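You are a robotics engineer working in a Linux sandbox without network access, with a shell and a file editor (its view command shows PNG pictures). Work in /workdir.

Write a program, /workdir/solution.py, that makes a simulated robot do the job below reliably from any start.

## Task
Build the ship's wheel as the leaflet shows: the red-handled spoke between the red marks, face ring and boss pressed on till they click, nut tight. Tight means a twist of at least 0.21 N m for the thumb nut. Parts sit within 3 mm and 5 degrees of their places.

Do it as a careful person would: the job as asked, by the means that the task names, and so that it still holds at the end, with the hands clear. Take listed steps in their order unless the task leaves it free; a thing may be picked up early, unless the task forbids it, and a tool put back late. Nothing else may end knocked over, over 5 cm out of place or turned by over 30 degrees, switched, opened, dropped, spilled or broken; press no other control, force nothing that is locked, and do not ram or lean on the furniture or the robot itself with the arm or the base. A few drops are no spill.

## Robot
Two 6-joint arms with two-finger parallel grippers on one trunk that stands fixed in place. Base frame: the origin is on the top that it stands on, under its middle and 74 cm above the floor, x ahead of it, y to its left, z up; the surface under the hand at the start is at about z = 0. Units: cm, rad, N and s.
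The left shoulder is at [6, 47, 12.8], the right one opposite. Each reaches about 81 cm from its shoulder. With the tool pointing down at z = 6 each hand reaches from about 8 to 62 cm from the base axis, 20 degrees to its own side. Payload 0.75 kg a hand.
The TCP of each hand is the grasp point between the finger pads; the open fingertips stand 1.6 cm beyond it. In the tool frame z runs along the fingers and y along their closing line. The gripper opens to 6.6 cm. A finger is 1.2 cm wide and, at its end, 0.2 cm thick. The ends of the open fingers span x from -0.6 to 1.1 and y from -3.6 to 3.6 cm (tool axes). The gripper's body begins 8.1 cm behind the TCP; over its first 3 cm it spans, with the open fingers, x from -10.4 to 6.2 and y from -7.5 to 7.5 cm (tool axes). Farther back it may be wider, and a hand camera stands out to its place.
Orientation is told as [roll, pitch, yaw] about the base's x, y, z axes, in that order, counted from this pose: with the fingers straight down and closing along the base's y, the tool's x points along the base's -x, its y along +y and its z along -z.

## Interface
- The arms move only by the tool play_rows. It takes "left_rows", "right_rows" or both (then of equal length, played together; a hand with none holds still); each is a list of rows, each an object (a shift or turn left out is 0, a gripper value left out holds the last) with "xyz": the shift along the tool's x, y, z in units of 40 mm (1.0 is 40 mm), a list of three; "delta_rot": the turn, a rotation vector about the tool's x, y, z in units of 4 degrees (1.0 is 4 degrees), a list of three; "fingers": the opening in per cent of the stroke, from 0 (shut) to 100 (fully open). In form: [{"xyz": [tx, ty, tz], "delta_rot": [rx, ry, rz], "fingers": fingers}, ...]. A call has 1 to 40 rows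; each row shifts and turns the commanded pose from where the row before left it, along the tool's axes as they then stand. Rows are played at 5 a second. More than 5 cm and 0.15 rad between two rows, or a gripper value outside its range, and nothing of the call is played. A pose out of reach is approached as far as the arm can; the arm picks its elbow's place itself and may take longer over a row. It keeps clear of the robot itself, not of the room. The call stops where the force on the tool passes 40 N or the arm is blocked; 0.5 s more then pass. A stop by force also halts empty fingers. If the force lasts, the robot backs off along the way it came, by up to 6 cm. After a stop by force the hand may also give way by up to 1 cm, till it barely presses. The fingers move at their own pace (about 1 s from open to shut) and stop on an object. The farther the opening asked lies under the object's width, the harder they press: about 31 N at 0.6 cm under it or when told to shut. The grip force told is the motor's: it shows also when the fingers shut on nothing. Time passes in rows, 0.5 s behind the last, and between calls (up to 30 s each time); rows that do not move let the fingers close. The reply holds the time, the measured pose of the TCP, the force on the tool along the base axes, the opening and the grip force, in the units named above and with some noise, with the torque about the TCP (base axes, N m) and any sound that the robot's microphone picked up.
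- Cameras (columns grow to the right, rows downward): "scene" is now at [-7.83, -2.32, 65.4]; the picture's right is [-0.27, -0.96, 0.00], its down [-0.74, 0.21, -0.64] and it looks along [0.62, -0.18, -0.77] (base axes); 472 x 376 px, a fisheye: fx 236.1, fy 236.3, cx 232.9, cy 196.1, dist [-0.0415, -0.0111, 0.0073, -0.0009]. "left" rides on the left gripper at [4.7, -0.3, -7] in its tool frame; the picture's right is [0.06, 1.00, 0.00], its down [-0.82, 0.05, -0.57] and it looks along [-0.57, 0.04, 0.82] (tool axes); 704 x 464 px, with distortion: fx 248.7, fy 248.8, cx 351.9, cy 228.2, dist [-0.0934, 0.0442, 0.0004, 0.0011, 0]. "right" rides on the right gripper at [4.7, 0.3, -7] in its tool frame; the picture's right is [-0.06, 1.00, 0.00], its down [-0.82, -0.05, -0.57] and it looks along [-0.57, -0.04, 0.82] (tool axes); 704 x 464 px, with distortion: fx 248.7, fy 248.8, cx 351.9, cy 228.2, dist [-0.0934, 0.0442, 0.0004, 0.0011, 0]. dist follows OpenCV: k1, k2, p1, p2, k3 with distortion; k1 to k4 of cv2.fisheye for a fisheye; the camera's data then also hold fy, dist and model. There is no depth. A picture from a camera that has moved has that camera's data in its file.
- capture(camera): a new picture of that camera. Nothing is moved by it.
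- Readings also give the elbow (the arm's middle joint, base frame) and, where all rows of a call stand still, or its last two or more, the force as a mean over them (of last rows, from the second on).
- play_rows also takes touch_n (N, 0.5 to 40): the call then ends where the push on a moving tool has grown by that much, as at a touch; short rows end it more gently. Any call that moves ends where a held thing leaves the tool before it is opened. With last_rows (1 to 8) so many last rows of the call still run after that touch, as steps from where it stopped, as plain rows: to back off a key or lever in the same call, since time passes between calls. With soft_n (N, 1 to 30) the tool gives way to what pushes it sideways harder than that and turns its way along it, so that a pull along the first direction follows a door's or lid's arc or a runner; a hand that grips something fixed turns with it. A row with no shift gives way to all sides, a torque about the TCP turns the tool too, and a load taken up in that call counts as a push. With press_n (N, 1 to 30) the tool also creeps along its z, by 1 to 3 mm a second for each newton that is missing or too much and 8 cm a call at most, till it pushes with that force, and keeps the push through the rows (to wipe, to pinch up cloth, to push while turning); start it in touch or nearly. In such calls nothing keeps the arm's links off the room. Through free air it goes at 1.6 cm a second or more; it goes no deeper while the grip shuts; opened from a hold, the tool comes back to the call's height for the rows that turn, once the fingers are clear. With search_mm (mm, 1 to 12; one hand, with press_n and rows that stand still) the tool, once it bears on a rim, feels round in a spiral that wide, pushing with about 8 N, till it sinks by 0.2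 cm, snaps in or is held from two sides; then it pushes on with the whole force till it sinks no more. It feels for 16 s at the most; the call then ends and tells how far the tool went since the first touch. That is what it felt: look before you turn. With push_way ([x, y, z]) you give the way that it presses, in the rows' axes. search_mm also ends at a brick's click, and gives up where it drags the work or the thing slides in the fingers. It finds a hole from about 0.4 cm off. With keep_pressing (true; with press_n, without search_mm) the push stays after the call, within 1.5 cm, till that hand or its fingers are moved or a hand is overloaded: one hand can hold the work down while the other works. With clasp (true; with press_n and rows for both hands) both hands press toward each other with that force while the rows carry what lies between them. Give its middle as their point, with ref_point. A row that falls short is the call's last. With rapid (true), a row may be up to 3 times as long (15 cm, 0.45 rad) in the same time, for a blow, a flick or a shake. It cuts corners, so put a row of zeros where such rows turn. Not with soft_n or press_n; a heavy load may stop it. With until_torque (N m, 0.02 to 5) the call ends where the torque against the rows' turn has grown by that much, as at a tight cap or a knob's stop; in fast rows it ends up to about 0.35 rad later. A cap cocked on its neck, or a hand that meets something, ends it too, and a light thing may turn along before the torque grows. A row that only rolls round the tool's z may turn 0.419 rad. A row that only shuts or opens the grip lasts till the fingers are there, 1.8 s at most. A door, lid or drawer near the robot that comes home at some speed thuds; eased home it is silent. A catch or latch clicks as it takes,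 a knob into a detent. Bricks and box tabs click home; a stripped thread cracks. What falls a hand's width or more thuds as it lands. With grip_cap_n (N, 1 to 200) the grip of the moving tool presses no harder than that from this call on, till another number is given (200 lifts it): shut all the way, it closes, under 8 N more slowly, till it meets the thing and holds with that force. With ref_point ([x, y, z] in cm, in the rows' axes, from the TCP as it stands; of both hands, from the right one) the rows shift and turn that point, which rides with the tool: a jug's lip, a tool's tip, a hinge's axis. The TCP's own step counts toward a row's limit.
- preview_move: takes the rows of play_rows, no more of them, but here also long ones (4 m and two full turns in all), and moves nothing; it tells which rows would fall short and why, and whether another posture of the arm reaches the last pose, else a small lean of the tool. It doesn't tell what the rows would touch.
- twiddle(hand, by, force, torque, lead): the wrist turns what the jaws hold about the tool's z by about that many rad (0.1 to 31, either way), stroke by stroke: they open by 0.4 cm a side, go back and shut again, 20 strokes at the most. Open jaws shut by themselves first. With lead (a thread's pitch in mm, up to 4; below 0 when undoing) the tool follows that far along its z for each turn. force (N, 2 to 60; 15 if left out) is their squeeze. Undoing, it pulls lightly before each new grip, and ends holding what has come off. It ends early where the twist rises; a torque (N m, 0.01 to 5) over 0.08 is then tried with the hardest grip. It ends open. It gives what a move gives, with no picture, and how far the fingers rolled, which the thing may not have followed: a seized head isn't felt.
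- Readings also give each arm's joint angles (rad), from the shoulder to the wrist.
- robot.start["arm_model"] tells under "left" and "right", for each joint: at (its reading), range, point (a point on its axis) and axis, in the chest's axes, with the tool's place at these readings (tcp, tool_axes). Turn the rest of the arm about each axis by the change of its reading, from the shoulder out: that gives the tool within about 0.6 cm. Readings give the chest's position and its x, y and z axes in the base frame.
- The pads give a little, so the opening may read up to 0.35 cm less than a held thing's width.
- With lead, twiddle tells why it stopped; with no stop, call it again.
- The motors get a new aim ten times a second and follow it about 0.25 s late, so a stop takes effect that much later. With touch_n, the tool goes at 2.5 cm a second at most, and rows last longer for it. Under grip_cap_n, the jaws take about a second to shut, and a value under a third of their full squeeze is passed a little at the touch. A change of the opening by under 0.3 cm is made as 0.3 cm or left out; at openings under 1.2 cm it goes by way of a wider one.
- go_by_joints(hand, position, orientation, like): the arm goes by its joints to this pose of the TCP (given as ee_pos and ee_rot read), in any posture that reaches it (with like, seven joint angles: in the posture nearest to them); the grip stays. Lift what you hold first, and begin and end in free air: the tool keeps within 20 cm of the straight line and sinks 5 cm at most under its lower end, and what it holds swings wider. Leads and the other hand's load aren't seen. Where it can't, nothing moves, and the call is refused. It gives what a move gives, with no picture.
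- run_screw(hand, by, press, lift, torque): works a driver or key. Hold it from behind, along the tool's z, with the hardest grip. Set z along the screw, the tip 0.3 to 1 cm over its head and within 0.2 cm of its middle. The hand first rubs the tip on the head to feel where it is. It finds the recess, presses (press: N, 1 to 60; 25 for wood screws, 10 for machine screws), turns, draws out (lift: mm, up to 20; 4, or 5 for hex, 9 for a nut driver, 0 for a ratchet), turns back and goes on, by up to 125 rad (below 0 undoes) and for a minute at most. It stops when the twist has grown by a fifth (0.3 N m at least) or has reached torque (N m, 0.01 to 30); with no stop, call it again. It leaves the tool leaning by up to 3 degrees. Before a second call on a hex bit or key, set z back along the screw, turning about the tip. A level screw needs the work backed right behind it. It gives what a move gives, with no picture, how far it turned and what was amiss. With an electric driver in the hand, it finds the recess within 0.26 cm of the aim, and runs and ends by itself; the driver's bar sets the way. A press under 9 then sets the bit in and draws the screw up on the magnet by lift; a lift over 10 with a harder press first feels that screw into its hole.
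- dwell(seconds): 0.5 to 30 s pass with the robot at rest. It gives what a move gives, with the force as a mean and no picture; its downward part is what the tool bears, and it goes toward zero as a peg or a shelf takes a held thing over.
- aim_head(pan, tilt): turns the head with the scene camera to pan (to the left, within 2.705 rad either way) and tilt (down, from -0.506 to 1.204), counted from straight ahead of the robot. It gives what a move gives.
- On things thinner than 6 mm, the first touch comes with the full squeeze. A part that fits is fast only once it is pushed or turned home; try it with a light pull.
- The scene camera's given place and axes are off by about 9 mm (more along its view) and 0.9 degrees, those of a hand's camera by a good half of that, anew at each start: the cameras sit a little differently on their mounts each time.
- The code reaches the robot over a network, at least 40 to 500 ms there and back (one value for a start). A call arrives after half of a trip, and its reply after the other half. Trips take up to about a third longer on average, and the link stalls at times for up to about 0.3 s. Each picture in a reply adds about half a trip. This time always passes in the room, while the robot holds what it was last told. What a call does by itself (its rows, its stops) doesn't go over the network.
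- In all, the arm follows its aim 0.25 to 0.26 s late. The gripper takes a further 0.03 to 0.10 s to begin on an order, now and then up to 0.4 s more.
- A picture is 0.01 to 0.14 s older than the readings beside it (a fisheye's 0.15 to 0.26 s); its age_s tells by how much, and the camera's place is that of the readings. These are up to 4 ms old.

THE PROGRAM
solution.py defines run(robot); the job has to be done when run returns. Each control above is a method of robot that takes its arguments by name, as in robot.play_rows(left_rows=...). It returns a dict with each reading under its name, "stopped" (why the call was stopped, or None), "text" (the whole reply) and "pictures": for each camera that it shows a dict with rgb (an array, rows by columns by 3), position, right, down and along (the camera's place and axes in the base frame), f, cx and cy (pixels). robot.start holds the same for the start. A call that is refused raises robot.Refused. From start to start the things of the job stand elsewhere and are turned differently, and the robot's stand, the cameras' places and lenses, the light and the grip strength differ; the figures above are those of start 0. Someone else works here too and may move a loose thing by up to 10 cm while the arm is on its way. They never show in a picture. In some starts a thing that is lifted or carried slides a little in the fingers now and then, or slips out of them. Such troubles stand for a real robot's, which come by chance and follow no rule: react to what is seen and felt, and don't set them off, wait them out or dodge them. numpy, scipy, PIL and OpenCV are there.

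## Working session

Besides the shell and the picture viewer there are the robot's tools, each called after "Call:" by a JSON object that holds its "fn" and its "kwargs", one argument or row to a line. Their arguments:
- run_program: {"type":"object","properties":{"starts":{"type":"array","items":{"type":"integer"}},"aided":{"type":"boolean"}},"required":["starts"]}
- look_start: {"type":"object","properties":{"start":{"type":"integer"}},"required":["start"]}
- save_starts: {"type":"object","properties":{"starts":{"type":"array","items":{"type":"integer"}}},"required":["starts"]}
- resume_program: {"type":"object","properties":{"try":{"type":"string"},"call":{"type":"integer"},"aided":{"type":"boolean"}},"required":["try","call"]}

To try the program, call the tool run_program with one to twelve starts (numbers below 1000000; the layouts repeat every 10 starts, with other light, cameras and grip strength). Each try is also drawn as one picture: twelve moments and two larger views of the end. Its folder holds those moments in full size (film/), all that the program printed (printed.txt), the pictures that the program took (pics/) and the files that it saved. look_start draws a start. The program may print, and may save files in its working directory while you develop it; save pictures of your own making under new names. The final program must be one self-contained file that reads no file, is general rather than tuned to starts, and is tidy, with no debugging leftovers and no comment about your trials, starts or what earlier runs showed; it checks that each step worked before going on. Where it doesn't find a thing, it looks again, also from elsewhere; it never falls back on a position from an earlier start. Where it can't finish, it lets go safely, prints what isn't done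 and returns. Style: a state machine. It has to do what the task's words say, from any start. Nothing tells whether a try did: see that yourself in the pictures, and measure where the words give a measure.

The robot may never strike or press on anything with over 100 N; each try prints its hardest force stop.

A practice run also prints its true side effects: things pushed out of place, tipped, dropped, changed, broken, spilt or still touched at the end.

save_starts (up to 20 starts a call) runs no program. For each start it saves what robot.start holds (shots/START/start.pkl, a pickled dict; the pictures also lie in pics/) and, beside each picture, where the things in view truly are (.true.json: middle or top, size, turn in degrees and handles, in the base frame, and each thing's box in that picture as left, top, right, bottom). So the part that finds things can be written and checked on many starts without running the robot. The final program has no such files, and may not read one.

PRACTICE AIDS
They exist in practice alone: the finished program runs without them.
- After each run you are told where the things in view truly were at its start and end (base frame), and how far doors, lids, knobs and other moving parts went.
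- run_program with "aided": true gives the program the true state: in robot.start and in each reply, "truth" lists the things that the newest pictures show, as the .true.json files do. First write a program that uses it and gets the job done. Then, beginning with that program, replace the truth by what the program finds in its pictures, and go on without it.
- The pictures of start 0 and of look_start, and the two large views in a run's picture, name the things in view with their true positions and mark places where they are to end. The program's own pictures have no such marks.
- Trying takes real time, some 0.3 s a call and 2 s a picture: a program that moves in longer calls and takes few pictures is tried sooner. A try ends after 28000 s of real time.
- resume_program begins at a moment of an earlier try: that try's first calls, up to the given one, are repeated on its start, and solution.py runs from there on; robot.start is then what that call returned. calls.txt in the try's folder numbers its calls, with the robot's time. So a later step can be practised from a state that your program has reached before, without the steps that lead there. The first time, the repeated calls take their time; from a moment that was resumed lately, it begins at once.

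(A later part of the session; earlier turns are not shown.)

View /workdir/tmp/m.png

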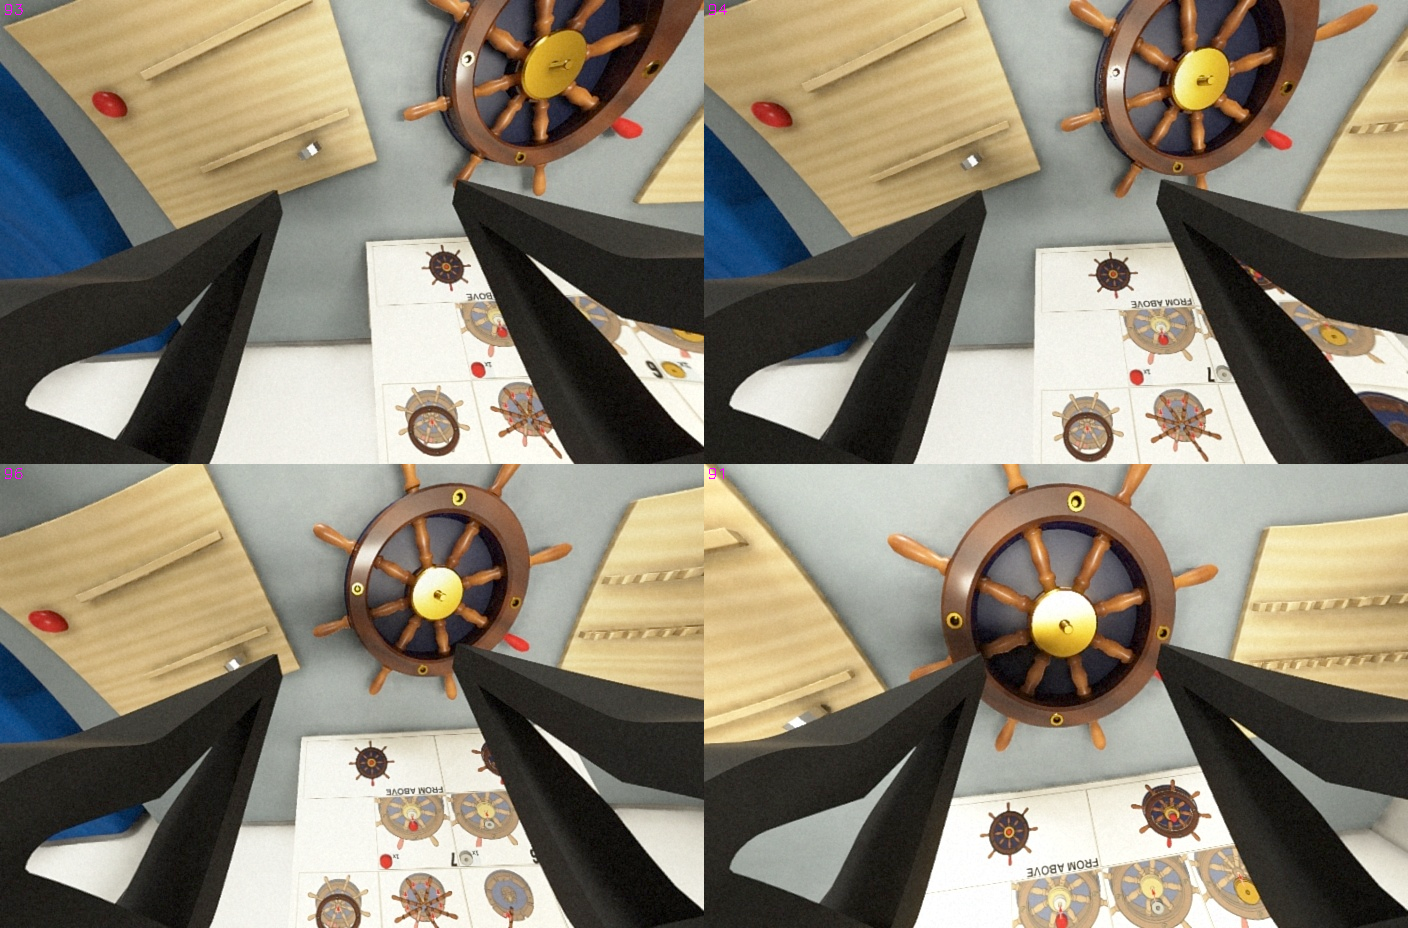

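```bash
cd /workdir; wc -l src/*.py; cat src/d_parts.py
```

```text
  130 src/a_geometry.py
  240 src/b_view.py
  152 src/c_models.py
  221 src/d_parts.py
  330 src/e_arm.py
  741 src/f_job.py
 1814 total


# ---------------------------------------------------------------- finding the parts

class Part:
    """A kind of thing: its shape, and the colours that it shows at given points (probes).

    It is looked for at the given heights, by the edges at the height of its face, on a grid of that cell.
    least is the share of its outline that has to be found.
    """
    DOUBT = (1, 1, 1, 0.05, 0.05, 0.001)
    SIDES = [pose()]
    LEANS = [pose(rotation=turn(0.25 * heading(k * PI / 3))) for k in range(6)]
    SWINGS = np.arange(-4, 5) * 0.1
    YAWS = (0,)

    def __init__(self, name, shape, probes, face, heights=(0.6, 4), cell=0.15, least=0.55):
        self.name, self.shape, self.probes = name, shape, probes
        self.face, self.heights, self.cell, self.least = face, heights, cell, least

    def looks_right(self, view, frame):
        """Whether the colours are right, as far as they are in sight."""
        seen = [(test, view.colours(carry(frame, points))) for points, test in self.probes]
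        return all(len(colours) == 0 or test(colours).mean() > 0.45 for test, colours in seen)

    def shows_colours(self, view, frame):
        return all(len(view.colours(carry(frame, points))) > len(points) / 3 for points, _ in self.probes)

    def confirms(self, view, fit):
        return fit.good(self.least) and -0.6 < fit.pose[2, 3] < 9 and self.looks_right(view, fit.pose)

    def fit(self, view, guesses, reach):
        return best_fit(view, self.shape, guesses, self.DOUBT, reach)

    def locate(self, view, guess, reach):
        """Fits the part about a guess whose distance and tilt are in doubt."""
        def about(frames):
            return self.fit(view, [shifted(frame, farther * unit(frame[:3, 3] - view.eye))
                                   for frame in frames for farther in (0, -0.5, 0.5, -1, 1)], reach)

        fit = max((about([guess @ side]) for side in self.SIDES), key=Fit.merit)
        for frames in ([levelled(fit.pose)], [levelled(guess) @ side @ lean for side in self.SIDES for lean in self.LEANS]):
            if frames and fit.good(0.25) and not fit.good(0.8):
                other = about(frames)
                fit = other if other.merit() > 1.07 * fit.merit() else fit
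        return fit

    def in_fingers(self, view, tool, held, grasp, play):
        """Fits the part in the fingers; where it doesn't look as before, it is searched for as if it had slid."""
        def pinched(frame):
            slip = carry(inv(frame) @ tool, UP) - carry(grasp, UP)
            return abs(slip[2]) < 0.65 and abs((inv(tool) @ frame - held)[1, 3]) < 0.3

        fit = fit_outline(view, self.shape, tool @ held, play)
        if fit.good(0.85):
            return fit
        slid = [tool @ pose((0, 0, 1 + drop), turn([0, angle, 0])) @ pose((0, 0, -1)) @ held
                for drop in (0, -0.4, 0.4) for angle in self.SWINGS]
        others = [self.fit(view, slid, 30)] + [fit_outline(view, self.shape, tool @ shifted(held, drop * UP), play)
                                               for drop in (-0.3, 0.3)]
        other = max((one for one in others if pinched(one.pose)), key=Fit.merit, default=fit)
        if DEBUG: DEBUG.log("  slid?", fit.quality, other.quality, DEBUG.mm(offset(fit.pose, other.pose)))  #DBG
        return other if other.good(max(0.6, fit.quality + 0.1), 0.7 * fit.count) else fit

    def sweep(self, view, middle, half, height, count):
        """The places on a level plane at which the picture looks most like this part."""
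        plane = pose((middle[0], middle[1], height + self.face))
        colours, seen, places = view.laid_onto(plane, half, self.cell)
        border = int(10 / self.cell) + 2
        size = len(seen)
        maps = np.pad(edge_maps(colours) * seen, ((0, 0), (border, border), (border, border)))
        shades = [np.pad(cv2.GaussianBlur((test(colours) * seen).astype(np.float32), (0, 0), 1), border)
                  for _, test in self.probes]
        outline = self.shape.outline(np.array([0.5, 0, 500]))
        outline = outline[np.abs(outline[:, 2] - self.face) < 0.35]
        outline = outline[::1 + len(outline) // 70]

        def mean_at(layers, points):
            cells = (points[:, :2] / self.cell).round().astype(int) + border
            return sum(layer[y:y + size, x:x + size] for layer, (x, y) in zip(layers, cells)) / len(cells)

        best, yaws = np.zeros((size, size), np.float32), np.zeros((size, size))
        for yaw in self.YAWS:
            turned = level((0, 0, 0), yaw)
            edges = moved(turned, outline)
            score = 2 * mean_at([maps[b] for b in direction_bins(np.cross(edges[:, 3:], UP))], edges)
            for shade, (points, _) in zip(shades, self.probes):
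                score += mean_at([shade] * len(points), carry(turned, points)) / len(shades)
            yaws[score > best], best = yaw, np.maximum(best, score)
        found = []
        for _ in range(count):
            cell = np.unravel_index(best.argmax(), best.shape)
            found.append(level(carry(plane, places[cell]) - self.face * UP, yaws[cell]))
            best[norm(places - places[cell], axis=-1) < 1.2] = 0
        return found

    def find_all(self, view, middle, half, wanted):
        """Fits of the parts of this kind that lie about the middle, in places that are wanted."""
        fits = []
        for height in self.heights:
            guesses = []
            for guess in self.sweep(view, middle, half, height, 40):
                if (len(guesses) < 4 and wanted(guess) and self.looks_right(view, guess)
                        and not any(self.overlap(guess, other) for other in guesses)):
                    guesses.append(guess)
            fits += [fit for fit in (self.locate(view, guess, 6) for guess in guesses)
                     if self.confirms(view, fit) and self.shows_colours(view, fit.pose) and wanted(fit.pose)]
            if any(fit.good(0.75) for fit in fits):
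                break
        return fits

    def overlap(self, one, other):
        return norm((one - other)[:2, 3]) < self.shape.radius


class Spoke(Part):
    DOUBT = (1, 1, 1, 0.001, 0.05, 0.1)
    SIDES = [pose(), level((5.2, 0, 0), PI)]
    LEANS = [nudge((0, 0, 0, 0, slope, 0)) for slope in (0.2, -0.2, 0.4, -0.4)]
    YAWS = np.arange(0, 2 * PI, 0.07)

    def __init__(self, name, handle_colour):
        shank, handle = (line_edge((start, 0, 0.2), (end, 0, 0.2), 9)[:, :3] + np.outer([-0.3, 0, 0.3] * 3, (0, 1, 0))
                         for start, end in ((-4, 4.6), (5, 9)))
        super().__init__(name, SPOKE_SHAPE, [(shank, is_spoke_wood), (handle, handle_colour)], 0, (2.3, 0.9, 4))

    def overlap(self, one, other):
        middle = carry(inv(one) @ other, (2.6, 0, 0))
        return abs(middle[0] - 2.6) < 8 and abs(middle[1]) < 0.9 and abs(one[:3, 0] @ other[:3, 0]) > 0.97


class Boss(Part):
    """A dome's outline doesn't show how it leans."""
    DOUBT = (1, 1, 1, 0.003, 0.003, 0.001)
    LEANS, SWINGS = [], [0]

    def in_fingers(self, view, tool, held, grasp, play):
        """The glossy foot shows a second edge; of two outlines that fit, the outer one is true."""
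        fit = super().in_fingers(view, tool, held, grasp, play)
        outer = fit_outline(view, self.shape, shifted(fit.pose, 0.4 * unit(view.eye - fit.pose[:3, 3])), self.DOUBT, (3, 2, 2))
        return outer if outer.good(max(0.8, fit.quality - 0.1)) else fit


class Ring(Part):
    """The ring's edges lie close together, so its eyelets are found first."""
    DOUBT = (1, 1, 1, 0.1, 0.1, 0.2)

    def locate(self, view, guess, reach):
        return self.fit(view, [guess], reach)

    def fit(self, view, guesses, reach):
        guess, cell = guesses[0], 0.06
        plane = guess @ pose(EYELETS[0][2] * UP)
        colours, seen, places = view.laid_onto(plane, 11, cell)
        radius = np.hypot(*np.mgrid[-12:13, -12:13]) * cell
        pattern = -1.5 * (radius < 0.27) + ((radius > 0.33) & (radius < 0.53)) - 0.3 * (radius > 0.61)
        match = np.pad(cv2.matchTemplate(np.log(colours[..., 1] + 20), pattern.astype(np.float32),
                                         cv2.TM_CCOEFF_NORMED), 12) * seen
        peaks = (match > 0.5) & (match == cv2.dilate(match, np.ones((15, 15))))
        peaks &= np.abs(norm(places, axis=-1) - WheelShape.PIN_CIRCLE) < 1.3
        spots, strengths = places[peaks], match[peaks] ** 3
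        if len(spots) < 2:
            return Fit(guess)
        angles = bearing(spots.T)
        agreement = (np.abs(wrap(angles - angles[:, None], PI / 2)) < 0.2) * strengths
        yaw = wrap(angles[agreement.sum(1).argmax()], PI / 2)
        guess = guess @ level((0, 0, 0), yaw)
        near = [(np.abs(wrap(angles - yaw - k * PI / 2)) < 0.2) * strengths for k in range(4)]
        eyelets = [eyelet for eyelet, weights in zip(EYELETS, near) if weights.any()]
        pixels = view.project(carry(plane, [spots[weights.argmax()] for weights in near if weights.any()]))
        if len(eyelets) < 2:
            return Fit(guess)
        change = least_squares(lambda six: np.r_[2 * (view.project(carry(guess @ nudge(six), eyelets)) - pixels).ravel(),
                                                 six / self.DOUBT], np.zeros(6), loss="soft_l1").x
        return fit_outline(view, self.shape, guess @ nudge(change), self.DOUBT, (2, 2, 2))


SPOKE = Spoke("spoke", is_spoke_wood)
RED_SPOKE = Spoke("red-handled spoke", is_red)
RING = Ring("face ring", RING_SHAPE, [(circle(8.5, 1.2), is_dark_wood)], 1.1, (1.2, 3.6), cell=0.25)
PLATE = Part("hub plate", PLATE_SHAPE, [(circle(1.6, 1, 12), is_brass)], 0.95)
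NUT = Part("thumb nut", NUT_SHAPE, [(circle(0.95, 1, 12), is_grey)], 1, cell=0.1)
BOSS = Boss("boss", BOSS_SHAPE, [(circle(0.7, 1.55, 12), is_red)], 0.9, cell=0.12, least=0.75)


class Wheel(Part):
    """The wheel back, with what has been put on it."""
    MARKS = np.array([(x, y, 3.25) for x in (7.8, 8.5, 9.1) for y in (-1.7, -1.1, 1.1, 1.7)]
                     + [(x, 0, 3.0) for x in (11, 12, 13)])

    def __init__(self, parts=()):
        super().__init__("wheel back", WheelShape(parts), [(circle(8.5, 3.25), is_dark_wood), (circle(5.2, 2.3), is_blue)],
                         3.25, cell=0.3)

    def follow(self, view, guess):
        """Fits the wheel near where it was."""
        spread = (1, 1, 1, 0.05, 0.05, 0.05)
        fit = fit_outline(view, self.shape, guess, spread)
        if not fit.good(0.7):
            raised = [shifted(guess, height * UP) for height in (0, -0.25, 0.25, -0.5, 0.5, -0.75, 0.75)]
            fit = max(fit, best_fit(view, self.shape, raised, spread, 20), key=lambda one: one.quality)
        if not fit.good(0.8):
            turned = [fit.pose @ level((0, 0, 0), 0.04 * k) for k in range(-9, 10)]
            other = fit_outline(view, self.shape, best_fit(view, self.shape, turned, spread, 6, 2).pose, spread)
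            fit = other if other.good(fit.quality + 0.03) else fit
        return fit

    def find(self, view, middle, yaw=None):
        """Fits the wheel wherever it lies about the middle; the red marks or the red handle tell its turn."""
        middle = self.sweep(view, middle, 16, 0, 1)[0][:3, 3]
        guesses = [level(middle + height * UP, yaw) for yaw in np.arange(9) * PI / 36 for height in (-1.2, 0, 1.2)]
        fits = [fit_outline(view, self.shape, guess, (2, 2, 2, 0.1, 0.1, 0.1), (10, 8, 6, 4, 3, 2))
                for guess in search_outline(view, self.shape, guesses, 12, 4)]
        frame = max(fits, key=lambda one: one.quality, default=Fit(guesses[0])).pose
        turns = [frame @ level((0, 0, 0), k * PI / 4) for k in range(8)]
        red = [is_red(view.colours(carry(one, self.MARKS))).sum() for one in turns]
        if max(red) >= 2:
            return self.follow(view, turns[np.argmax(red)])
        if yaw is not None:
            return self.follow(view, min(turns, key=lambda one: abs(wrap(bearing(one[:, 0]) - yaw))))
        return Fit(frame)
```

```bash
cd /workdir; sed -n 1,420p src/f_job.py
```

```text
# ---------------------------------------------------------------- the job

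@dataclass(eq=False)
class Step:
    """One part and its place on the wheel, with how it is handled."""
    part: Part
    place: np.ndarray
    turns: np.ndarray       # turns about its z that leave the place the same
    rolls: tuple            # the same about its x
    grasps: list            # (pose of the tool on the part, cost), each also for the turns
    width: float            # the opening at which it is held
    gape: float             # the opening around it
    hover: float            # the height over its place at which it is lined up
    rest: float             # the height over its place at which it rests before it is fastened
    play: tuple             # how far it shifts and turns in the fingers as a rule, along its own axes
    side: int               # the side on which it is looked for first
    setbacks: int = 0


def grasp_at(point, yaw, pitch=0.0):
    """The tool's pose with the low end of its fingertips on either side of a point."""
    axes = tool_axes(yaw, pitch)
    return pose(point - axes @ (max(0, -1.3 * pitch), 0, 1.6), axes)


def leaflet_steps():
    clock = np.arange(12) * PI / 6
    rolls = (0, 0.15, -0.15, 0.3, -0.3)
    spoke_grasps = [(pose(rotation=turn([roll, 0, 0])) @ grasp_at(-0.65 * UP, yaw, pitch), abs(pitch) + 0.05 * yaw)
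                    for roll, yaw, pitch in product(rolls, (0, PI), rolls + (0.45, -0.45))]
    ring_grasps = [(grasp_at(EYELETS[0] * [1, 1, 0] + 0.05 * UP, yaw), 0) for yaw in (PI / 2, -PI / 2)]
    disc_grasps, boss_grasps = ([(grasp_at(height * UP, 0, pitch), 2 * abs(pitch)) for pitch in (0, 0.2, -0.2, 0.4, -0.4)]
                                for height in (0.17, 0.6))
    spoke_play, disc_play = (0.3, 0.1, 0.05, 0.001, 0.05, 0.02), (0.15, 0.1, 0.1, 0.02, 0.03, 0.001)
    boss_play = (0.15, 0.03, 0.1, 0.001, 0.001, 0.001)
    spokes = [Step(SPOKE if k else RED_SPOKE, level(5.37 * heading(k * PI / 4) + 2.63 * UP, k * PI / 4), clock[:1],
                   rolls, spoke_grasps, 1.25, 3.2, 1.7, 0, spoke_play, 1) for k in range(8)]
    return spokes + [
        Step(RING, level(3.25 * UP, PI / 8), clock[::3], (0,), ring_grasps, 2.0, 4.4, 1.4, 0.25, Ring.DOUBT, -1),
        Step(PLATE, pose(3.28 * UP), clock, (0,), disc_grasps, 5.35, 6.6, 3.3, 0, disc_play, -1),
        Step(NUT, pose(4.27 * UP), clock, (0,), disc_grasps, 2.8, 4.8, 2.35, 0.75, disc_play, -1),
        Step(BOSS, pose(5.38 * UP), clock, (0,), boss_grasps, 2.45, 4.4, 1.25, 0.2, boss_play, -1)]


def strain(arm, goal):
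    """How awkward a pose and the way down to it are; infinite where they can't be had."""
    low, high = arm.reach(goal), arm.reach(shifted(goal, 5 * UP))
    if low is None or high is None:
        return np.inf
    crowding = max(arm.crowding(low), arm.crowding(arm.solve(arm.over(goal, 11))))
    far_ahead = max(0, carry(goal, Arm.BODY)[:, 0].max() - 46)
    cost = 2 * max(0, 0.85 - high[2]) + 0.03 * abs(low[5]) + 0.8 * crowding + 0.05 * far_ahead
    return cost if crowding < 2.5 else np.inf


def upright_grasps(arm, point):
    """Poses with the fingertips at a point, facing away from the shoulder and leaning ever more."""
    return [grasp_at(point, bearing(point - arm.shoulder), pitch) for pitch in (0, -0.2, 0.2, -0.4)]


def easiest(arm, goals, way=(0, 0, 0)):
    """The least awkward of some poses, also once shifted that way; the first ones are preferred. None if none will do."""
    costs = [max(strain(arm, goal), strain(arm, shifted(goal, way))) + 0.1 * rank for rank, goal in enumerate(goals)]
    return goals[np.argmin(costs)] if np.isfinite(min(costs)) else None


def viewpoint(arm, target, distance, yaw, slant=0.34):
    """A pose in which the hand's camera sees a target, at that slant from the fingers' direction; or None."""
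    away = unit((target - arm.shoulder) * [1, 1, 0])
    for lean in (0, 0.15, -0.15, 0.3, -0.3, 0.45, 0.6):
        axes = turn(np.cross(away, UP) * lean) @ tool_axes(yaw, slant - 0.09)
        goal = pose(target - axes @ (distance * turn([0, -slant, 0]) @ UP + arm.mount[:3, 3]), axes)
        joints = arm.reach(goal)
        if joints is not None and arm.crowding(joints) < 0.5 and carry(goal, Arm.BODY)[:, 0].max() < 54:
            return goal
    return None


def park(arm):
    if arm.tool[1, 3] * arm.sign < 28 or arm.tool[2, 3] < 16:
        arm.travel(pose((29, 34 * arm.sign, 20), tool_axes(0)), 16)


class Job:
    """The state machine. Each state is a method that returns the next one; trouble in any of them leads to recover."""
    PATIENCE = 12
    LOOKOUTS = np.array([(x, y, 2.0) for x in (33, 43, 22) for y in (36, -36, 12, -12)])
    TIGHT, WRIST_FRICTION, SWING = 0.21, 0.08, 2.2

    def __init__(self, robot):
        self.robot = robot
        self.arms = Arm(robot, "right"), Arm(robot, "left")
        self.arm, self.uncalibrated = self.arms[0], list(self.arms)
        self.steps, self.done = leaflet_steps(), []
        self.wheel_at, self.wheel_home, self.slides = dict.fromkeys(self.arms, pose()), None, 0
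        self.trouble = self.failed = None
        self.take_up_step()

    def take_up_step(self):
        self.wheel = Wheel([(step.part.shape, step.place) for step in self.done])
        self.hint = self.lying = self.origin = self.grasp = self.picked_at = self.held = self.place = None
        self.tried, self.plans, self.goes, self.twist = [], 0, 0, 0
        self.handled = self.astray = self.pressed = self.bore_pull = False
        for arm in self.arms:
            arm.heard = ""

    @property
    def step(self):
        return self.steps[0]

    @property
    def part(self):
        return self.step.part

    @property
    def other(self):
        return self.arms[self.arm is self.arms[0]]

    @property
    def eye(self):
        """The arm that watches the part go onto the wheel; the ring is too wide for the camera of the hand that holds it."""
        return self.other if self.part is RING else self.arm

    @property
    def clearance(self):
        """The height at which the part is carried; the ring may swing down between the fingers."""
        return 15 if self.part is RING else 11

    @property
    def fast(self):
        """Whether the part has been tightened, has clicked home or has borne a pull."""
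        clicked = any(sound in arm.heard for arm in self.arms for sound in ("snap", "click"))
        return self.twist > self.TIGHT or (clicked and self.part in (RING, BOSS)) or self.bore_pull

    @property
    def holding(self):
        return self.held is not None and 0.55 * self.step.width < self.arm.opening < self.step.width + 0.5

    def run(self):
        state = self.find_wheel
        while state:
            if DEBUG: DEBUG.state(self, state)  #DBG
            try:
                state = state()
            except (Trouble, self.robot.Refused) as trouble:
                print(f"Setback with the {self.part.name}: {trouble}.")
                if DEBUG: DEBUG.trouble(self, trouble)  #DBG
                self.trouble, self.failed = trouble, state
                self.step.setbacks += 1
                state = self.recover if self.step.setbacks < self.PATIENCE else self.give_up

    def use(self, arm):
        self.arm = arm
        park(self.other)

    # The wheel

    def find_wheel(self):
        picture = self.robot.start["pictures"]["scene"]
        if self.trouble:
            for arm in self.arms:
                park(arm)
            self.robot.aim_head(pan=(0, 0.35, -0.35)[self.step.setbacks % 3], tilt=0.95)
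            picture = self.robot.capture(camera="scene")["pictures"]["scene"]
        middle = self.wheel.sweep(View(picture), (28, 0), 30, 0, 1)[0][:3, 3]
        self.note_wheel(self.arm, level(middle, bearing(self.wheel_at[self.arm][:, 0])))
        if self.wheel_home is None:
            self.wheel_home = middle
        return self.calibrate if self.uncalibrated else self.survey

    def note_wheel(self, arm, frame):
        """The arms' calibrations differ a little, so each keeps the wheel's pose as it saw it, until the wheel moves."""
        change = offset(self.wheel_at[arm], frame)
        moved_away = norm(change[:2]) > 3.5 or abs(change[5]) > 0.15
        self.wheel_at.update(dict.fromkeys(self.arms if moved_away else [arm], frame))

    def calibrate(self):
        """Calibrates one arm: its camera by its fingers, then its joints by the wheel as seen from several sides."""
        arm = self.uncalibrated[0]
        self.use(arm)
        park(arm)
        views, openings = [], []
        for opening in (2.5, Arm.STROKE):
            arm.set_opening(opening)
            views.insert(0, arm.look())
            openings.insert(0, arm.opening)
        if arm.calibrate_mount(views, openings) < 0.6:
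            arm.travel(pose((30, (10 + 3 * self.step.setbacks) * arm.sign, 20), tool_axes(0)), 16)
            raise Trouble("the fingers can't be made out")
        sightings, yaw_seen, arm.offsets = [], None, np.zeros(6)
        for yaw, distance in ((0, 26), (-1.5, 20), (-2.4, 16), (0.1, 14), (1.2, 18)):
            middle = self.wheel_at[arm][:3, 3]
            goal = viewpoint(arm, middle + 3 * UP, distance, yaw * arm.sign)
            if goal is not None:
                arm.travel(goal, 14)
                view = arm.look()
                fit = self.wheel.find(view, middle, yaw_seen)
                if fit.good():
                    sightings.append((view.joints, inv(view.pose) @ fit.pose))
                    if not arm.calibrate_joints(sightings):
                        raise WheelLost("the sightings of the wheel don't agree")
                    self.note_wheel(arm, arm.tool @ arm.mount @ sightings[-1][1])
                    yaw_seen = bearing(self.wheel_at[arm][:, 0])
                if DEBUG: DEBUG.log("sighting", arm.side, fit.quality, self.wheel_at[arm][:3, 3])  #DBG
        if len(sightings) < 3:
            self.uncalibrated.reverse()
            raise WheelLost("the wheel can't be made out")
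        self.uncalibrated.remove(arm)
        return self.make_room

    def make_room(self):
        """A wheel that has been shifted is slid back by its stud to where it lay, so that the handles have room."""
        arm = self.arm
        way = (self.wheel_home - self.wheel_at[arm][:3, 3]) * [1, 1, 0]
        if norm(way) > 4 and self.slides < 2 and len(self.done) <= 8 and not self.handled:
            stud = carry(self.wheel_at[arm], 4.5 * UP)
            goal = easiest(arm, upright_grasps(arm, stud), way)
            if goal is not None:
                self.slides += 1
                arm.set_opening(3.5)
                arm.travel(shifted(goal, 4 * UP))
                self.sight_wheel(arm, arm.look())
                arm.move(shifted(goal, carry(self.wheel_at[arm], 4.5 * UP) - stud), step=1.2)
                arm.set_opening(0)
                if not 0.35 < arm.opening < 1.1:
                    raise WheelLost("the wheel's stud is not in the fingers")
                arm.move(shifted(arm.tool, way), step=1.2)
                self.note_wheel(arm, shifted(self.wheel_at[arm], way))
                arm.ease()
                arm.set_opening(3.5)
                return self.survey
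        return self.calibrate if self.uncalibrated else self.find_part

    def sight_wheel(self, arm, view):
        before = self.wheel_at[arm]
        fit = self.wheel.follow(view, before)
        if not fit.good(0.6, 80):
            fit = max(fit, self.wheel.find(view, before[:3, 3], bearing(before[:, 0])), key=Fit.merit)
        if DEBUG: DEBUG.log("wheel", fit.quality, fit.count, DEBUG.mm(offset(before, fit.pose)), DEBUG.brief(self.wheel))  #DBG
        if not fit.good(0.5, 80) or tilt(fit.pose) > 0.1:
            raise WheelLost("the wheel is not where it was")
        self.note_wheel(arm, fit.pose)

    def seen_in_place(self, step, arm, view):
        """Whether a view shows a part in its place or, as long as it isn't fastened, resting just over it."""
        place = self.wheel_at[arm] @ step.place
        rest = step.rest if step is self.step and not self.fast else 0
        guesses = [shifted(place, height * UP) for height in sorted({0, rest / 2, rest})]
        fit = max(step.part.fit(view, guesses, 4),
                  *(fit_outline(view, step.part.shape, guess, np.repeat([0.03, 0.002], 3), (3, 2, 2)) for guess in guesses),
                  key=Fit.merit)
        miss = offset(place, fit.pose)
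        if DEBUG: DEBUG.log("in place?", step.part.name, fit.quality, fit.count, DEBUG.mm(miss), DEBUG.brief(step.part, step))  #DBG
        return (step.part.confirms(view, fit) and norm(miss[:2]) < 0.25 and -0.7 < miss[2] < rest + 0.35
                and norm(miss[3:]) < (0.03 if step.part is RING else 0.06))

    def sight_ring(self, view):
        """Masks a ring that lies on the wheel out of a view. Off its pins it is astray and has to be taken off."""
        place = self.wheel_at[self.arm] @ self.step.place
        fits = RING.find_all(view, place[:3, 3], 22, lambda frame: norm((frame - place)[:3, 3]) < 22)
        if not fits:
            return view
        frame = max(fits, key=Fit.merit).pose
        miss, self.hint = offset(place, frame), frame[:3, 3]
        if DEBUG: DEBUG.log("astray?", DEBUG.mm(miss), DEBUG.brief(RING))  #DBG
        self.astray = not self.fast and (norm(miss[:2]) > 0.6 or norm([*miss[3:5], wrap(miss[5], PI / 2)]) > 0.06)
        return view.without(RING_SHAPE, frame)

    def survey(self):
        """Looks the wheel over. Spokes that have left their slots are taken up again."""
        arm = self.arm
        self.use(arm)
        arm.set_opening(Arm.STROKE)
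        unseen, placed = [] if len(self.done) > 8 or self.fast else list(self.done), self.fast
        for yaw, distance in ((0, 22), (-1.6, 20), (1.2, 20), (-2.6, 20)):
            goal = viewpoint(arm, self.wheel_at[arm][:3, 3] + 3 * UP, distance, yaw * arm.sign)
            if goal is not None:
                arm.travel(goal, 14)
                view, self.astray = arm.look(), False
                bare = self.sight_ring(view) if self.part is RING and self.handled else view
                if self.astray and not placed:
                    return self.find_part
                self.sight_wheel(arm, bare)
                unseen = [step for step in unseen if not self.seen_in_place(step, arm, view)]
                placed = placed or (self.handled and self.seen_in_place(self.step, arm, view))
                if not unseen and (placed or yaw or not self.handled):
                    break
        if unseen:
            self.done = [step for step in self.done if step not in unseen]
            self.steps = unseen + self.steps
            self.take_up_step()
            self.hint, self.handled = (self.wheel_at[arm] @ self.step.place)[:3, 3], True
            raise Trouble("it has left its slot")
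        return self.fasten if placed else self.make_room

    # Taking a part

    def find_part(self):
        if self.lying is not None:
            self.tried.append((self.lying[:3, 3], (self.lying @ self.grasp)[:3, :3]))
        self.lying, self.grasp = None, pose()
        start = self.LOOKOUTS[int(self.step.side < 0)] if self.hint is None else self.hint
        lookouts = sorted(self.LOOKOUTS, key=lambda target: norm(target - start))
        for target in lookouts if self.hint is None else [np.clip(start, (18, -44, 2), (46, 44, 2))] + lookouts:
            arm = self.arms[int(target[1] + 8 * self.step.side > 0)]
            goal = viewpoint(arm, target, 30, 0, 0.2)
            if goal is None:
                continue
            self.use(arm)
            arm.set_opening(Arm.STROKE)
            arm.travel(goal)
            fits = self.part.find_all(arm.look(), target, 20, self.to_be_had)
            if DEBUG: DEBUG.log("found", [(round(float(f.quality), 2), f.pose[:3, 3].round(1).tolist()) for f in fits[:6]])  #DBG
            if fits:
                self.note_lying(max(fits, key=lambda fit: fit.merit() / (1 + len(self.tries_at(fit.pose)))).pose)
                self.plans = 0
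                return self.plan_grasp
        raise Trouble("it can't be found")

    def tries_at(self, frame):
        """The tool's axes in the tries that have failed with the part lying there."""
        return [axes for spot, axes in self.tried if norm((spot - frame[:3, 3])[:2]) < 2]

    def to_be_had(self, frame):
        """Whether a part that was seen lies on the table and is none of those in the wheel."""
        built_in = any(self.part.overlap(self.wheel_at[self.arm] @ step.place, frame)
                       for step in self.done if step.part.shape is self.part.shape)
        return frame[0, 3] < 52 and abs(frame[1, 3]) < 62 and not built_in

    def note_lying(self, frame):
        self.lying = frame if tilt(frame) > 0.06 else levelled(frame)
        self.hint = frame[:3, 3]

    def best_place(self, arm, grasp, start, known):
        """The cost and the turn of the place to which a grasp brings the part best; known keeps strains for reuse."""
        options = []
        for angle, roll in product(self.step.turns, self.step.rolls):
            place = self.step.place @ pose(rotation=turn_z(angle) @ turn([roll, 0, 0]))
            there = self.wheel_at[arm] @ place @ grasp
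            key = (there.round(2) + 0.0).tobytes()
            if key not in known:
                known[key] = strain(arm, there) + 3 * abs(there[2, 1]) - 0.1 * (self.part is RING) * there[1, 3] * arm.sign
            options.append((known[key] + 0.03 * abs(wrap(bearing(there[:, 0]) - bearing(start[:, 0]))), place))
        return min(options, key=lambda option: option[0])

    def obstruction(self, arm, tool, opening):
        """The share of the open fingers that the wheel would be in the way of."""
        return self.wheel.shape.filled(carry(inv(self.wheel_at[arm]) @ tool, finger_points(opening))).mean()

    def plan_grasp(self):
        """Chooses the arm and the grasp that serve both for taking and for placing; one that has failed costs more."""
        for arm in (self.arm, self.other):
            lying, known = self.wheel_at[arm] @ inv(self.wheel_at[self.arm]) @ self.lying, {}
            options = []
            for turned in (lying @ level((0, 0, 0), angle) for angle in self.step.turns):
                for grasp, cost in self.step.grasps:
                    start = turned @ grasp
                    cost += strain(arm, start) + 4 * abs(start[2, 1])
                    cost += 0.7 * sum(norm(axes - start[:3, :3]) < 0.8 for axes in self.tries_at(lying))
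                    cost += 30 * self.obstruction(arm, start, self.step.width + 1)
                    cost -= 0.2 * self.pressed * start[1, 3] * arm.sign
                    if np.isfinite(cost):
                        options.append((cost + self.best_place(arm, grasp, start, known)[0], turned, grasp))
            cost, turned, grasp = min(options, key=lambda option: option[0], default=(np.inf, None, None))
            if np.isfinite(cost):
                self.use(arm)
                self.lying, self.grasp, self.plans = turned, grasp, self.plans + 1
                if DEBUG: DEBUG.log("grasp", arm.side, cost, (turned @ grasp)[:3, 2], tilt(lying))  #DBG
                return self.approach
        raise PartLost("it is out of reach")

    def sight_lying(self):
        """Brings the pose of the part to be taken up to date; tells whether the grasp as planned still suits it."""
        view, part, before = self.arm.look(), self.part, self.lying
        if part is RING and norm(view.eye - before[:3, 3]) < 19:
            fit = fit_outline(view, RING_SHAPE, before, (0.2, 0.2, 0.1, 0.002, 0.002, 0.005), (3, 2, 2))
        else:
            fit = part.locate(view, before, 24)
        if DEBUG: DEBUG.log("lying", fit.quality, fit.count, fit.pose[:3, 3], DEBUG.mm(offset(self.lying, fit.pose)))  #DBG
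        unmoved = fit.good(0.75) and norm((fit.pose - before)[:3, 3]) < 1.2
        fits = [fit] if (unmoved or part.confirms(view, fit)) and self.to_be_had(fit.pose) else []
        if not fits or not fit.good(0.7):
            fits += part.find_all(view, before[:3, 3], 12, self.to_be_had)
            if DEBUG: DEBUG.log("  about", [(round(float(f.quality), 2), f.pose[:3, 3].round(1).tolist()) for f in fits[:6]])  #DBG
        fits = [one for one in fits if one.good(0.68 - 0.03 * self.step.setbacks)]
        if not fits or self.plans > 4:
            raise PartLost("it is not where it was")
        self.note_lying(max(fits, key=lambda one: one.merit() * (1.05 if one is fit else 1)).pose)
        change = offset(before, self.lying)
        return norm(change[:3]) < 3 and norm(change[3:]) < 0.12

    def over_grasp(self):
        return lifted(shifted(self.lying @ self.grasp, 4 * UP), 7.5)

    def approach(self):
        arm = self.arm
        if self.part is RING:
            goal = viewpoint(arm, self.lying[:3, 3], 21, bearing(-(self.lying @ self.grasp)[:, 0]))
            if goal is not None:
                arm.travel(goal)
                if not self.sight_lying():
                    return self.plan_grasp
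        arm.travel(self.over_grasp())
        cramped = self.obstruction(arm, self.lying @ self.grasp, self.step.gape)
        arm.set_opening(self.step.width + 1 if cramped else self.step.gape)
        for _ in range(4):
            if not self.sight_lying():
                return self.plan_grasp
            miss = difference(self.over_grasp(), arm.tool)
            if norm(miss[:2]) < 0.3 and abs(miss[2]) < 1 and norm(miss[3:]) < 0.04:
                break
            arm.move(self.over_grasp())
        return self.grip

    def grip(self):
        arm, goal = self.arm, self.lying @ self.grasp
        self.handled = True
        arm.settle(shifted(goal, 1.9 * UP), 0.2)
```

```bash
cd /workdir; sed -n 420,741p src/f_job.py
```

```text
        arm.settle(shifted(goal, 1.9 * UP), 0.2)
        arm.move(goal, step=0.7)
        arm.ease()
        if difference(arm.tool, goal)[2] > 0.4:
            raise Trouble("something is in the way of the fingers")
        arm.set_opening(0)
        self.picked_at, self.held, self.goes = arm.tool, inv(arm.tool) @ self.lying, 0
        self.held[1, 3] = inv(self.grasp)[1, 3]
        if self.origin is None:
            self.origin = self.lying
        if DEBUG: DEBUG.log("gripped", arm.opening, DEBUG.mm(offset(inv(self.grasp), self.held)))  #DBG
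        self.feel_held()
        if self.pressed and norm((self.lying - self.wheel_at[arm])[:2, 3]) < 1.2:
            return self.try_by_pull
        arm.move(shifted(arm.tool, 2.8 * UP))
        self.feel_held()
        return self.set_aside if self.astray else self.carry

    def feel_held(self):
        if not self.holding:
            raise Trouble("it is not in the fingers")

    # Putting it on the wheel

    def goal(self, height):
        """The tool's pose for the held part to be that high over its place."""
        return self.wheel_at[self.arm] @ shifted(self.place, height * UP) @ inv(self.held)

    def watch_from_the_side(self, arm):
        axes = turn([-0.5 * arm.sign, 0, 0]) @ tool_axes(0, 0.25)
        eye = self.wheel_at[arm][:3, 3] + 4 * UP - 24 * axes @ [-0.3, 0, 0.95]
        arm.set_opening(Arm.STROKE)
        arm.travel(pose(eye - axes @ arm.mount[:3, 3], axes), 16)

    def carry(self):
        arm = self.arm
        if self.part is RING and not self.goes:
            self.watch_from_the_side(self.other)
            self.sight_wheel(self.other, self.other.look())
        self.place = self.best_place(arm, inv(self.held), arm.tool, {})[1]
        self.goes, self.pressed = self.goes + 1, False
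        arm.travel(self.goal(5), self.clearance)
        return self.line_up

    def measure(self, least=0.45):
        """Sees the held part and the wheel in one picture; gives the part's offset from its place."""
        arm, eye = self.arm, self.eye
        self.feel_held()
        view = eye.look()
        if self.part is RING:
            fit = RING.fit(view, [self.wheel_at[eye] @ inv(self.wheel_at[arm]) @ arm.tool @ self.held], 0)
        else:
            fit = self.part.in_fingers(view, arm.tool, self.held, self.grasp, self.step.play)
        if DEBUG: DEBUG.log("held", fit.quality, fit.count, DEBUG.mm(offset(inv(self.grasp), inv(arm.tool) @ self.wheel_at[arm] @ inv(self.wheel_at[eye]) @ fit.pose)))  #DBG
        if not fit.good(least):
            raise Trouble("it can't be made out in the fingers")
        self.sight_wheel(eye, view.without(self.part.shape, fit.pose))
        on_wheel = inv(self.wheel_at[eye]) @ fit.pose
        self.held = inv(arm.tool) @ self.wheel_at[arm] @ on_wheel
        miss = difference(on_wheel, self.place)
        if self.part not in (RING, SPOKE, RED_SPOKE):
            self.place, miss[5] = self.place @ level((0, 0, 0), miss[5]), 0
        if DEBUG: DEBUG.log("  off", DEBUG.mm(miss), DEBUG.brief(self.part, self.step))  #DBG
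        return miss

    def line_up(self):
        arm, hover = self.arm, self.step.hover
        miss = self.measure()
        if norm(miss[:2]) > 2.5:
            raise Trouble("its place has moved")
        if norm(miss[:2]) > 0.8:
            arm.move(self.goal(miss[2]))
        for round_ in range(10):
            arm.move(self.goal(hover))
            miss, slack = self.measure(), 1 + 0.15 * round_
            if (norm(miss[:2]) < 0.08 * slack and abs(miss[2] - hover) < 0.25 * slack
                    and norm([*miss[3:5], 2 * miss[5]]) < 0.02 * slack):
                return self.lower
        raise Trouble("it can't be lined up")

    def lower(self):
        arm, rest = self.arm, self.step.rest
        for height in (self.step.hover - 1.2, rest)[self.part is not PLATE:]:
            arm.move(self.goal(height if self.part is BOSS else height - 0.15), step=0.9)
            miss = self.measure(0.3)
            if miss[2] > height + 0.2:
                arm.push(4)
                miss = self.measure(0.3)
            if miss[2] > height + 0.3 or norm(miss[:2]) > 0.3:
                raise Trouble("it has caught on something")
        return self.press_held_boss if self.part is BOSS else self.release

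    def release(self):
        arm = self.arm
        self.held = None
        arm.ease()
        arm.set_opening(min(self.step.width + 1.5, Arm.STROKE))
        arm.move(shifted(arm.tool, 4 * UP))
        return self.check

    def check(self):
        eye = self.eye
        view = eye.look()
        self.hint = (self.wheel_at[eye] @ self.step.place)[:3, 3]
        self.sight_wheel(eye, view.without(self.part.shape, self.wheel_at[eye] @ self.step.place))
        if not self.seen_in_place(self.step, eye, view) and not self.fast:
            raise Trouble("it isn't seen in its place")
        return self.fasten

    # Fastening it

    def fasten(self):
        ways = {RING: self.press_ring, NUT: self.screw_nut, BOSS: self.press_loose_boss}
        if self.part in ways and not self.fast:
            return self.find_part if self.pressed else ways[self.part]
        if len(self.steps) == 1:
            return self.finish
        self.done.append(self.steps.pop(0))
        self.take_up_step()
        if self.part is RING:
            self.arm = self.other
            return self.survey
        return self.find_part

    @staticmethod
    def set_down_on(arm, goal):
        arm.set_opening(0)
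        arm.travel(shifted(goal, 1.2 * UP))
        arm.move(shifted(goal, 0.05 * UP), step=0.7)

    def press(self, arms, forces):
        """Pushes harder and harder, up to one stage beyond the click."""
        for force in forces:
            clicked = self.fast
            play({arm: arm.rows_to_push(force, 8) + STILL for arm in arms})
            if DEBUG: DEBUG.log("press", force, self.fast, [(arm.tool[:3, 3], arm.reply[arm.side + "_ft_force"]) for arm in arms])  #DBG
            if clicked:
                break
        play({arm: arm.rows_to_push(0, 5) for arm in arms})

    def press_ring(self):
        """Both hands press on the ring, opposite each other, so that it goes down level."""
        across = heading(PI / 2 + (0, 0.35, -0.35)[self.step.setbacks % 3])
        for arm in (self.arm, self.other):
            outward = arm.sign * across
            spot = self.wheel_at[arm][:3, 3] + 8.5 * outward + 4.7 * UP
            leaning = pose(spot, turn(0.2 * np.cross(UP, outward)))
            self.set_down_on(arm, leaning @ grasp_at(0 * UP, bearing(across) - PI / 2))
        self.press(self.arms, (18, 23, 28))
        self.pressed = True
        for arm in self.arms:
            arm.rise(10.5)
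        if not self.fast:
            raise Trouble("it doesn't click")
        self.watch_from_the_side(self.other)
        return self.check

    def press_held_boss(self):
        self.press([self.arm], (14, 17))
        return self.release

    def press_loose_boss(self):
        """Out of the fingers the boss can right itself on the stud; their shut tips press it home."""
        arm, self.pressed = self.arm, True
        top = carry(self.wheel_at[arm] @ self.step.place, (BOSS_SHAPE.height + self.step.rest) * UP)
        goal = easiest(arm, upright_grasps(arm, top))
        if goal is None:
            raise Trouble("it is out of reach")
        self.set_down_on(arm, goal)
        self.press([arm], (14, 20, 26))
        arm.rise(11.5)
        if not self.fast:
            raise Trouble("it doesn't click")
        return self.check

    def try_by_pull(self):
        """A click may go unheard. A part that is fast takes the wheel along when it is lifted a little."""
        arm, eye, start = self.arm, self.eye, self.arm.tool
        held, self.held, wheels = self.held, None, []
        if eye is not arm:
            self.watch_from_the_side(eye)
        spot, to_eye = carry(inv(self.wheel_at[arm]), start[:3, 3]), self.wheel_at[eye] @ inv(self.wheel_at[arm])
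        for lift in np.arange(6) * 0.4:
            arm.move(shifted(start, lift * UP))
            self.sight_wheel(eye, eye.look().without(self.part.shape, to_eye @ arm.tool @ held))
            wheels.append(self.wheel_at[eye])
            rise = (carry(wheels[-1], spot) - carry(wheels[0], spot))[2]
            if DEBUG: DEBUG.log("pull", rise, arm.tool[2, 3] - start[2, 3], arm.opening, DEBUG.brief(self.wheel), DEBUG.brief(self.part))  #DBG
            if rise > 0.35:
                arm.move(start, step=0.6)
                self.bore_pull, self.wheel_at[eye] = True, wheels[0]
                return self.release
        self.held = held
        return self.carry

    def around_nut(self, height):
        """The upright tool around the nut at that height over its seat, with the wrist wound back for a stroke."""
        nut = carry(self.wheel_at[self.arm] @ self.step.place, height * UP)
        return grasp_at(nut + 0.27 * UP, bearing(nut - self.arm.shoulder) + self.SWING)

    def sight_nut(self, height):
        """The height over its seat of the nut on the stud."""
        arm = self.arm
        view = arm.look()
        self.sight_wheel(arm, view.without(NUT_SHAPE, self.wheel_at[arm] @ shifted(self.step.place, height * UP)))
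        seat = self.wheel_at[arm] @ self.step.place
        fit = max((fit_outline(view, NUT_SHAPE, shifted(seat, start * UP), (0.03, 0.03, 1, 0.005, 0.005, 0.001))
                   for start in (height, 0.1, 0.7)), key=Fit.merit)
        if DEBUG: DEBUG.log("nut", fit.quality, DEBUG.mm(offset(seat, fit.pose)), DEBUG.brief(NUT))  #DBG
        if not fit.good(0.5):
            raise Trouble("it isn't seen on the stud")
        return offset(seat, fit.pose)[2]

    def screw_nut(self):
        """Runs the nut down stroke by stroke with the nearer arm, and tightens it."""
        self.use(min(self.arms, key=lambda arm: norm(self.wheel_at[arm][:3, 3] - arm.shoulder) - 3 * (arm is self.arm)))
        arm, heights, twists = self.arm, [self.step.rest], []
        arm.set_opening(self.step.gape)
        arm.travel(shifted(self.around_nut(heights[-1]), 2 * UP))
        while len(twists) < 3 and self.twist < self.TIGHT + 0.07:
            heights.append(self.sight_nut(heights[-1]))
            if len(heights) > 22 or (len(heights) > 6 and heights[-1] > max(0.1, heights[-6] - 0.12)):
                raise Trouble("it doesn't run down the thread")
            arm.settle(self.around_nut(heights[-1]), 0.1)
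            arm.set_opening(0)
            if abs(arm.opening - self.step.width) > 0.35:
                raise Trouble("it is not in the fingers")
            start = arm.joints[5]
            play({arm: arm.rows_to_push(4, 3)})
            stroke = arm.rows_to_roll(2 * self.SWING, 0.3 if heights[-1] > 0.25 else 0.14)
            if play({arm: stroke}, until_torque=0.12) and heights[-1] < 0.25:
                twists.append(self.tighten())
                self.twist = max(twists)
            arm.ease()
            arm.set_opening(self.step.gape)
            if len(twists) < 3 and self.twist < self.TIGHT + 0.07:
                play({arm: arm.rows_to_roll(-abs(arm.joints[5] - start), 0.35) + STILL})
        arm.move(shifted(arm.tool, 4 * UP))
        if not self.fast:
            raise Trouble("it doesn't get tight")
        return self.check

    def tighten(self):
        """Creeps on with the nut, pressing the wheel onto the table so that it stays; gives the greatest twist."""
        arm, twist = self.arm, 0
        height = arm.tool[2, 3]
        arm.push(10)
        for _ in range(13):
            play({arm: arm.rows_to_roll(0.04, 0.03) + STILL})
            if DEBUG: DEBUG.log("creep", arm.tool[2, 3] - height, arm.opening, arm.reply[arm.side + "_ft_force"], arm.reply[arm.side + "_moment"])  #DBG
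            if arm.tool[2, 3] < height - 0.3:
                break
            twist = max(twist, arm.reply[arm.side + "_moment"][2] - self.WRIST_FRICTION)
            if twist > self.TIGHT + 0.07:
                break
        return twist

    # After trouble, and the end

    def put_back(self):
        """Sets the held part down where it lay at first or, failing that, where it was last taken from."""
        arm = self.arm
        if self.part is RING:
            park(self.other)
        goal = easiest(arm, [self.origin @ level((0, 0, 0), angle) @ inv(self.held) for angle in self.step.turns])
        goal = self.picked_at if goal is None else goal
        arm.travel(shifted(goal, 2 * UP), self.clearance)
        arm.move(goal, step=0.7)
        self.hint, self.handled, self.astray = (goal @ self.held)[:3, 3], False, False

    def set_aside(self):
        self.put_back()
        self.free_hands()
        return self.survey

    def free_hands(self):
        """Lets go where the hands are and lifts them."""
        self.held = None
        for arm in (self.arm, self.other):
            arm.ease()
            if arm is self.arm and arm.opening < self.step.gape - 0.3:
                arm.set_opening(self.step.gape)
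            arm.rise(11.5)

    def recover(self):
        """A part that is still held gets further goes and is then put back. Else the hands let go and look anew."""
        if isinstance(self.trouble, PartLost):
            return self.find_part
        self.arm.ease()
        if self.holding and not self.fast:
            if self.goes < 3 and not self.astray and not isinstance(self.trouble, WheelLost):
                return self.carry
            if self.failed != self.recover:
                self.put_back()
        elif self.held is not None:
            self.hint = (self.arm.tool @ self.held)[:3, 3] * [1, 1, 0] + 2 * UP
        self.free_hands()
        return self.find_wheel if self.uncalibrated or isinstance(self.trouble, WheelLost) else self.survey

    def withdraw(self):
        for arm in (self.arm, self.other):
            try:
                park(arm)
            except (Trouble, self.robot.Refused) as trouble:
                print(f"The {arm.side} hand stays where it is: {trouble}.")

    def give_up(self):
        for action in (self.put_back, self.free_hands)[not self.holding or self.fast:]:
            try:
                action()
            except (Trouble, self.robot.Refused) as trouble:
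                print(f"While letting go: {trouble}.")
        self.withdraw()
        print("Not done: " + ", ".join(step.part.name for step in self.steps) + ".")

    def finish(self):
        self.withdraw()
        print("The wheel is built.")


def run(robot):
    Job(robot).run()
```

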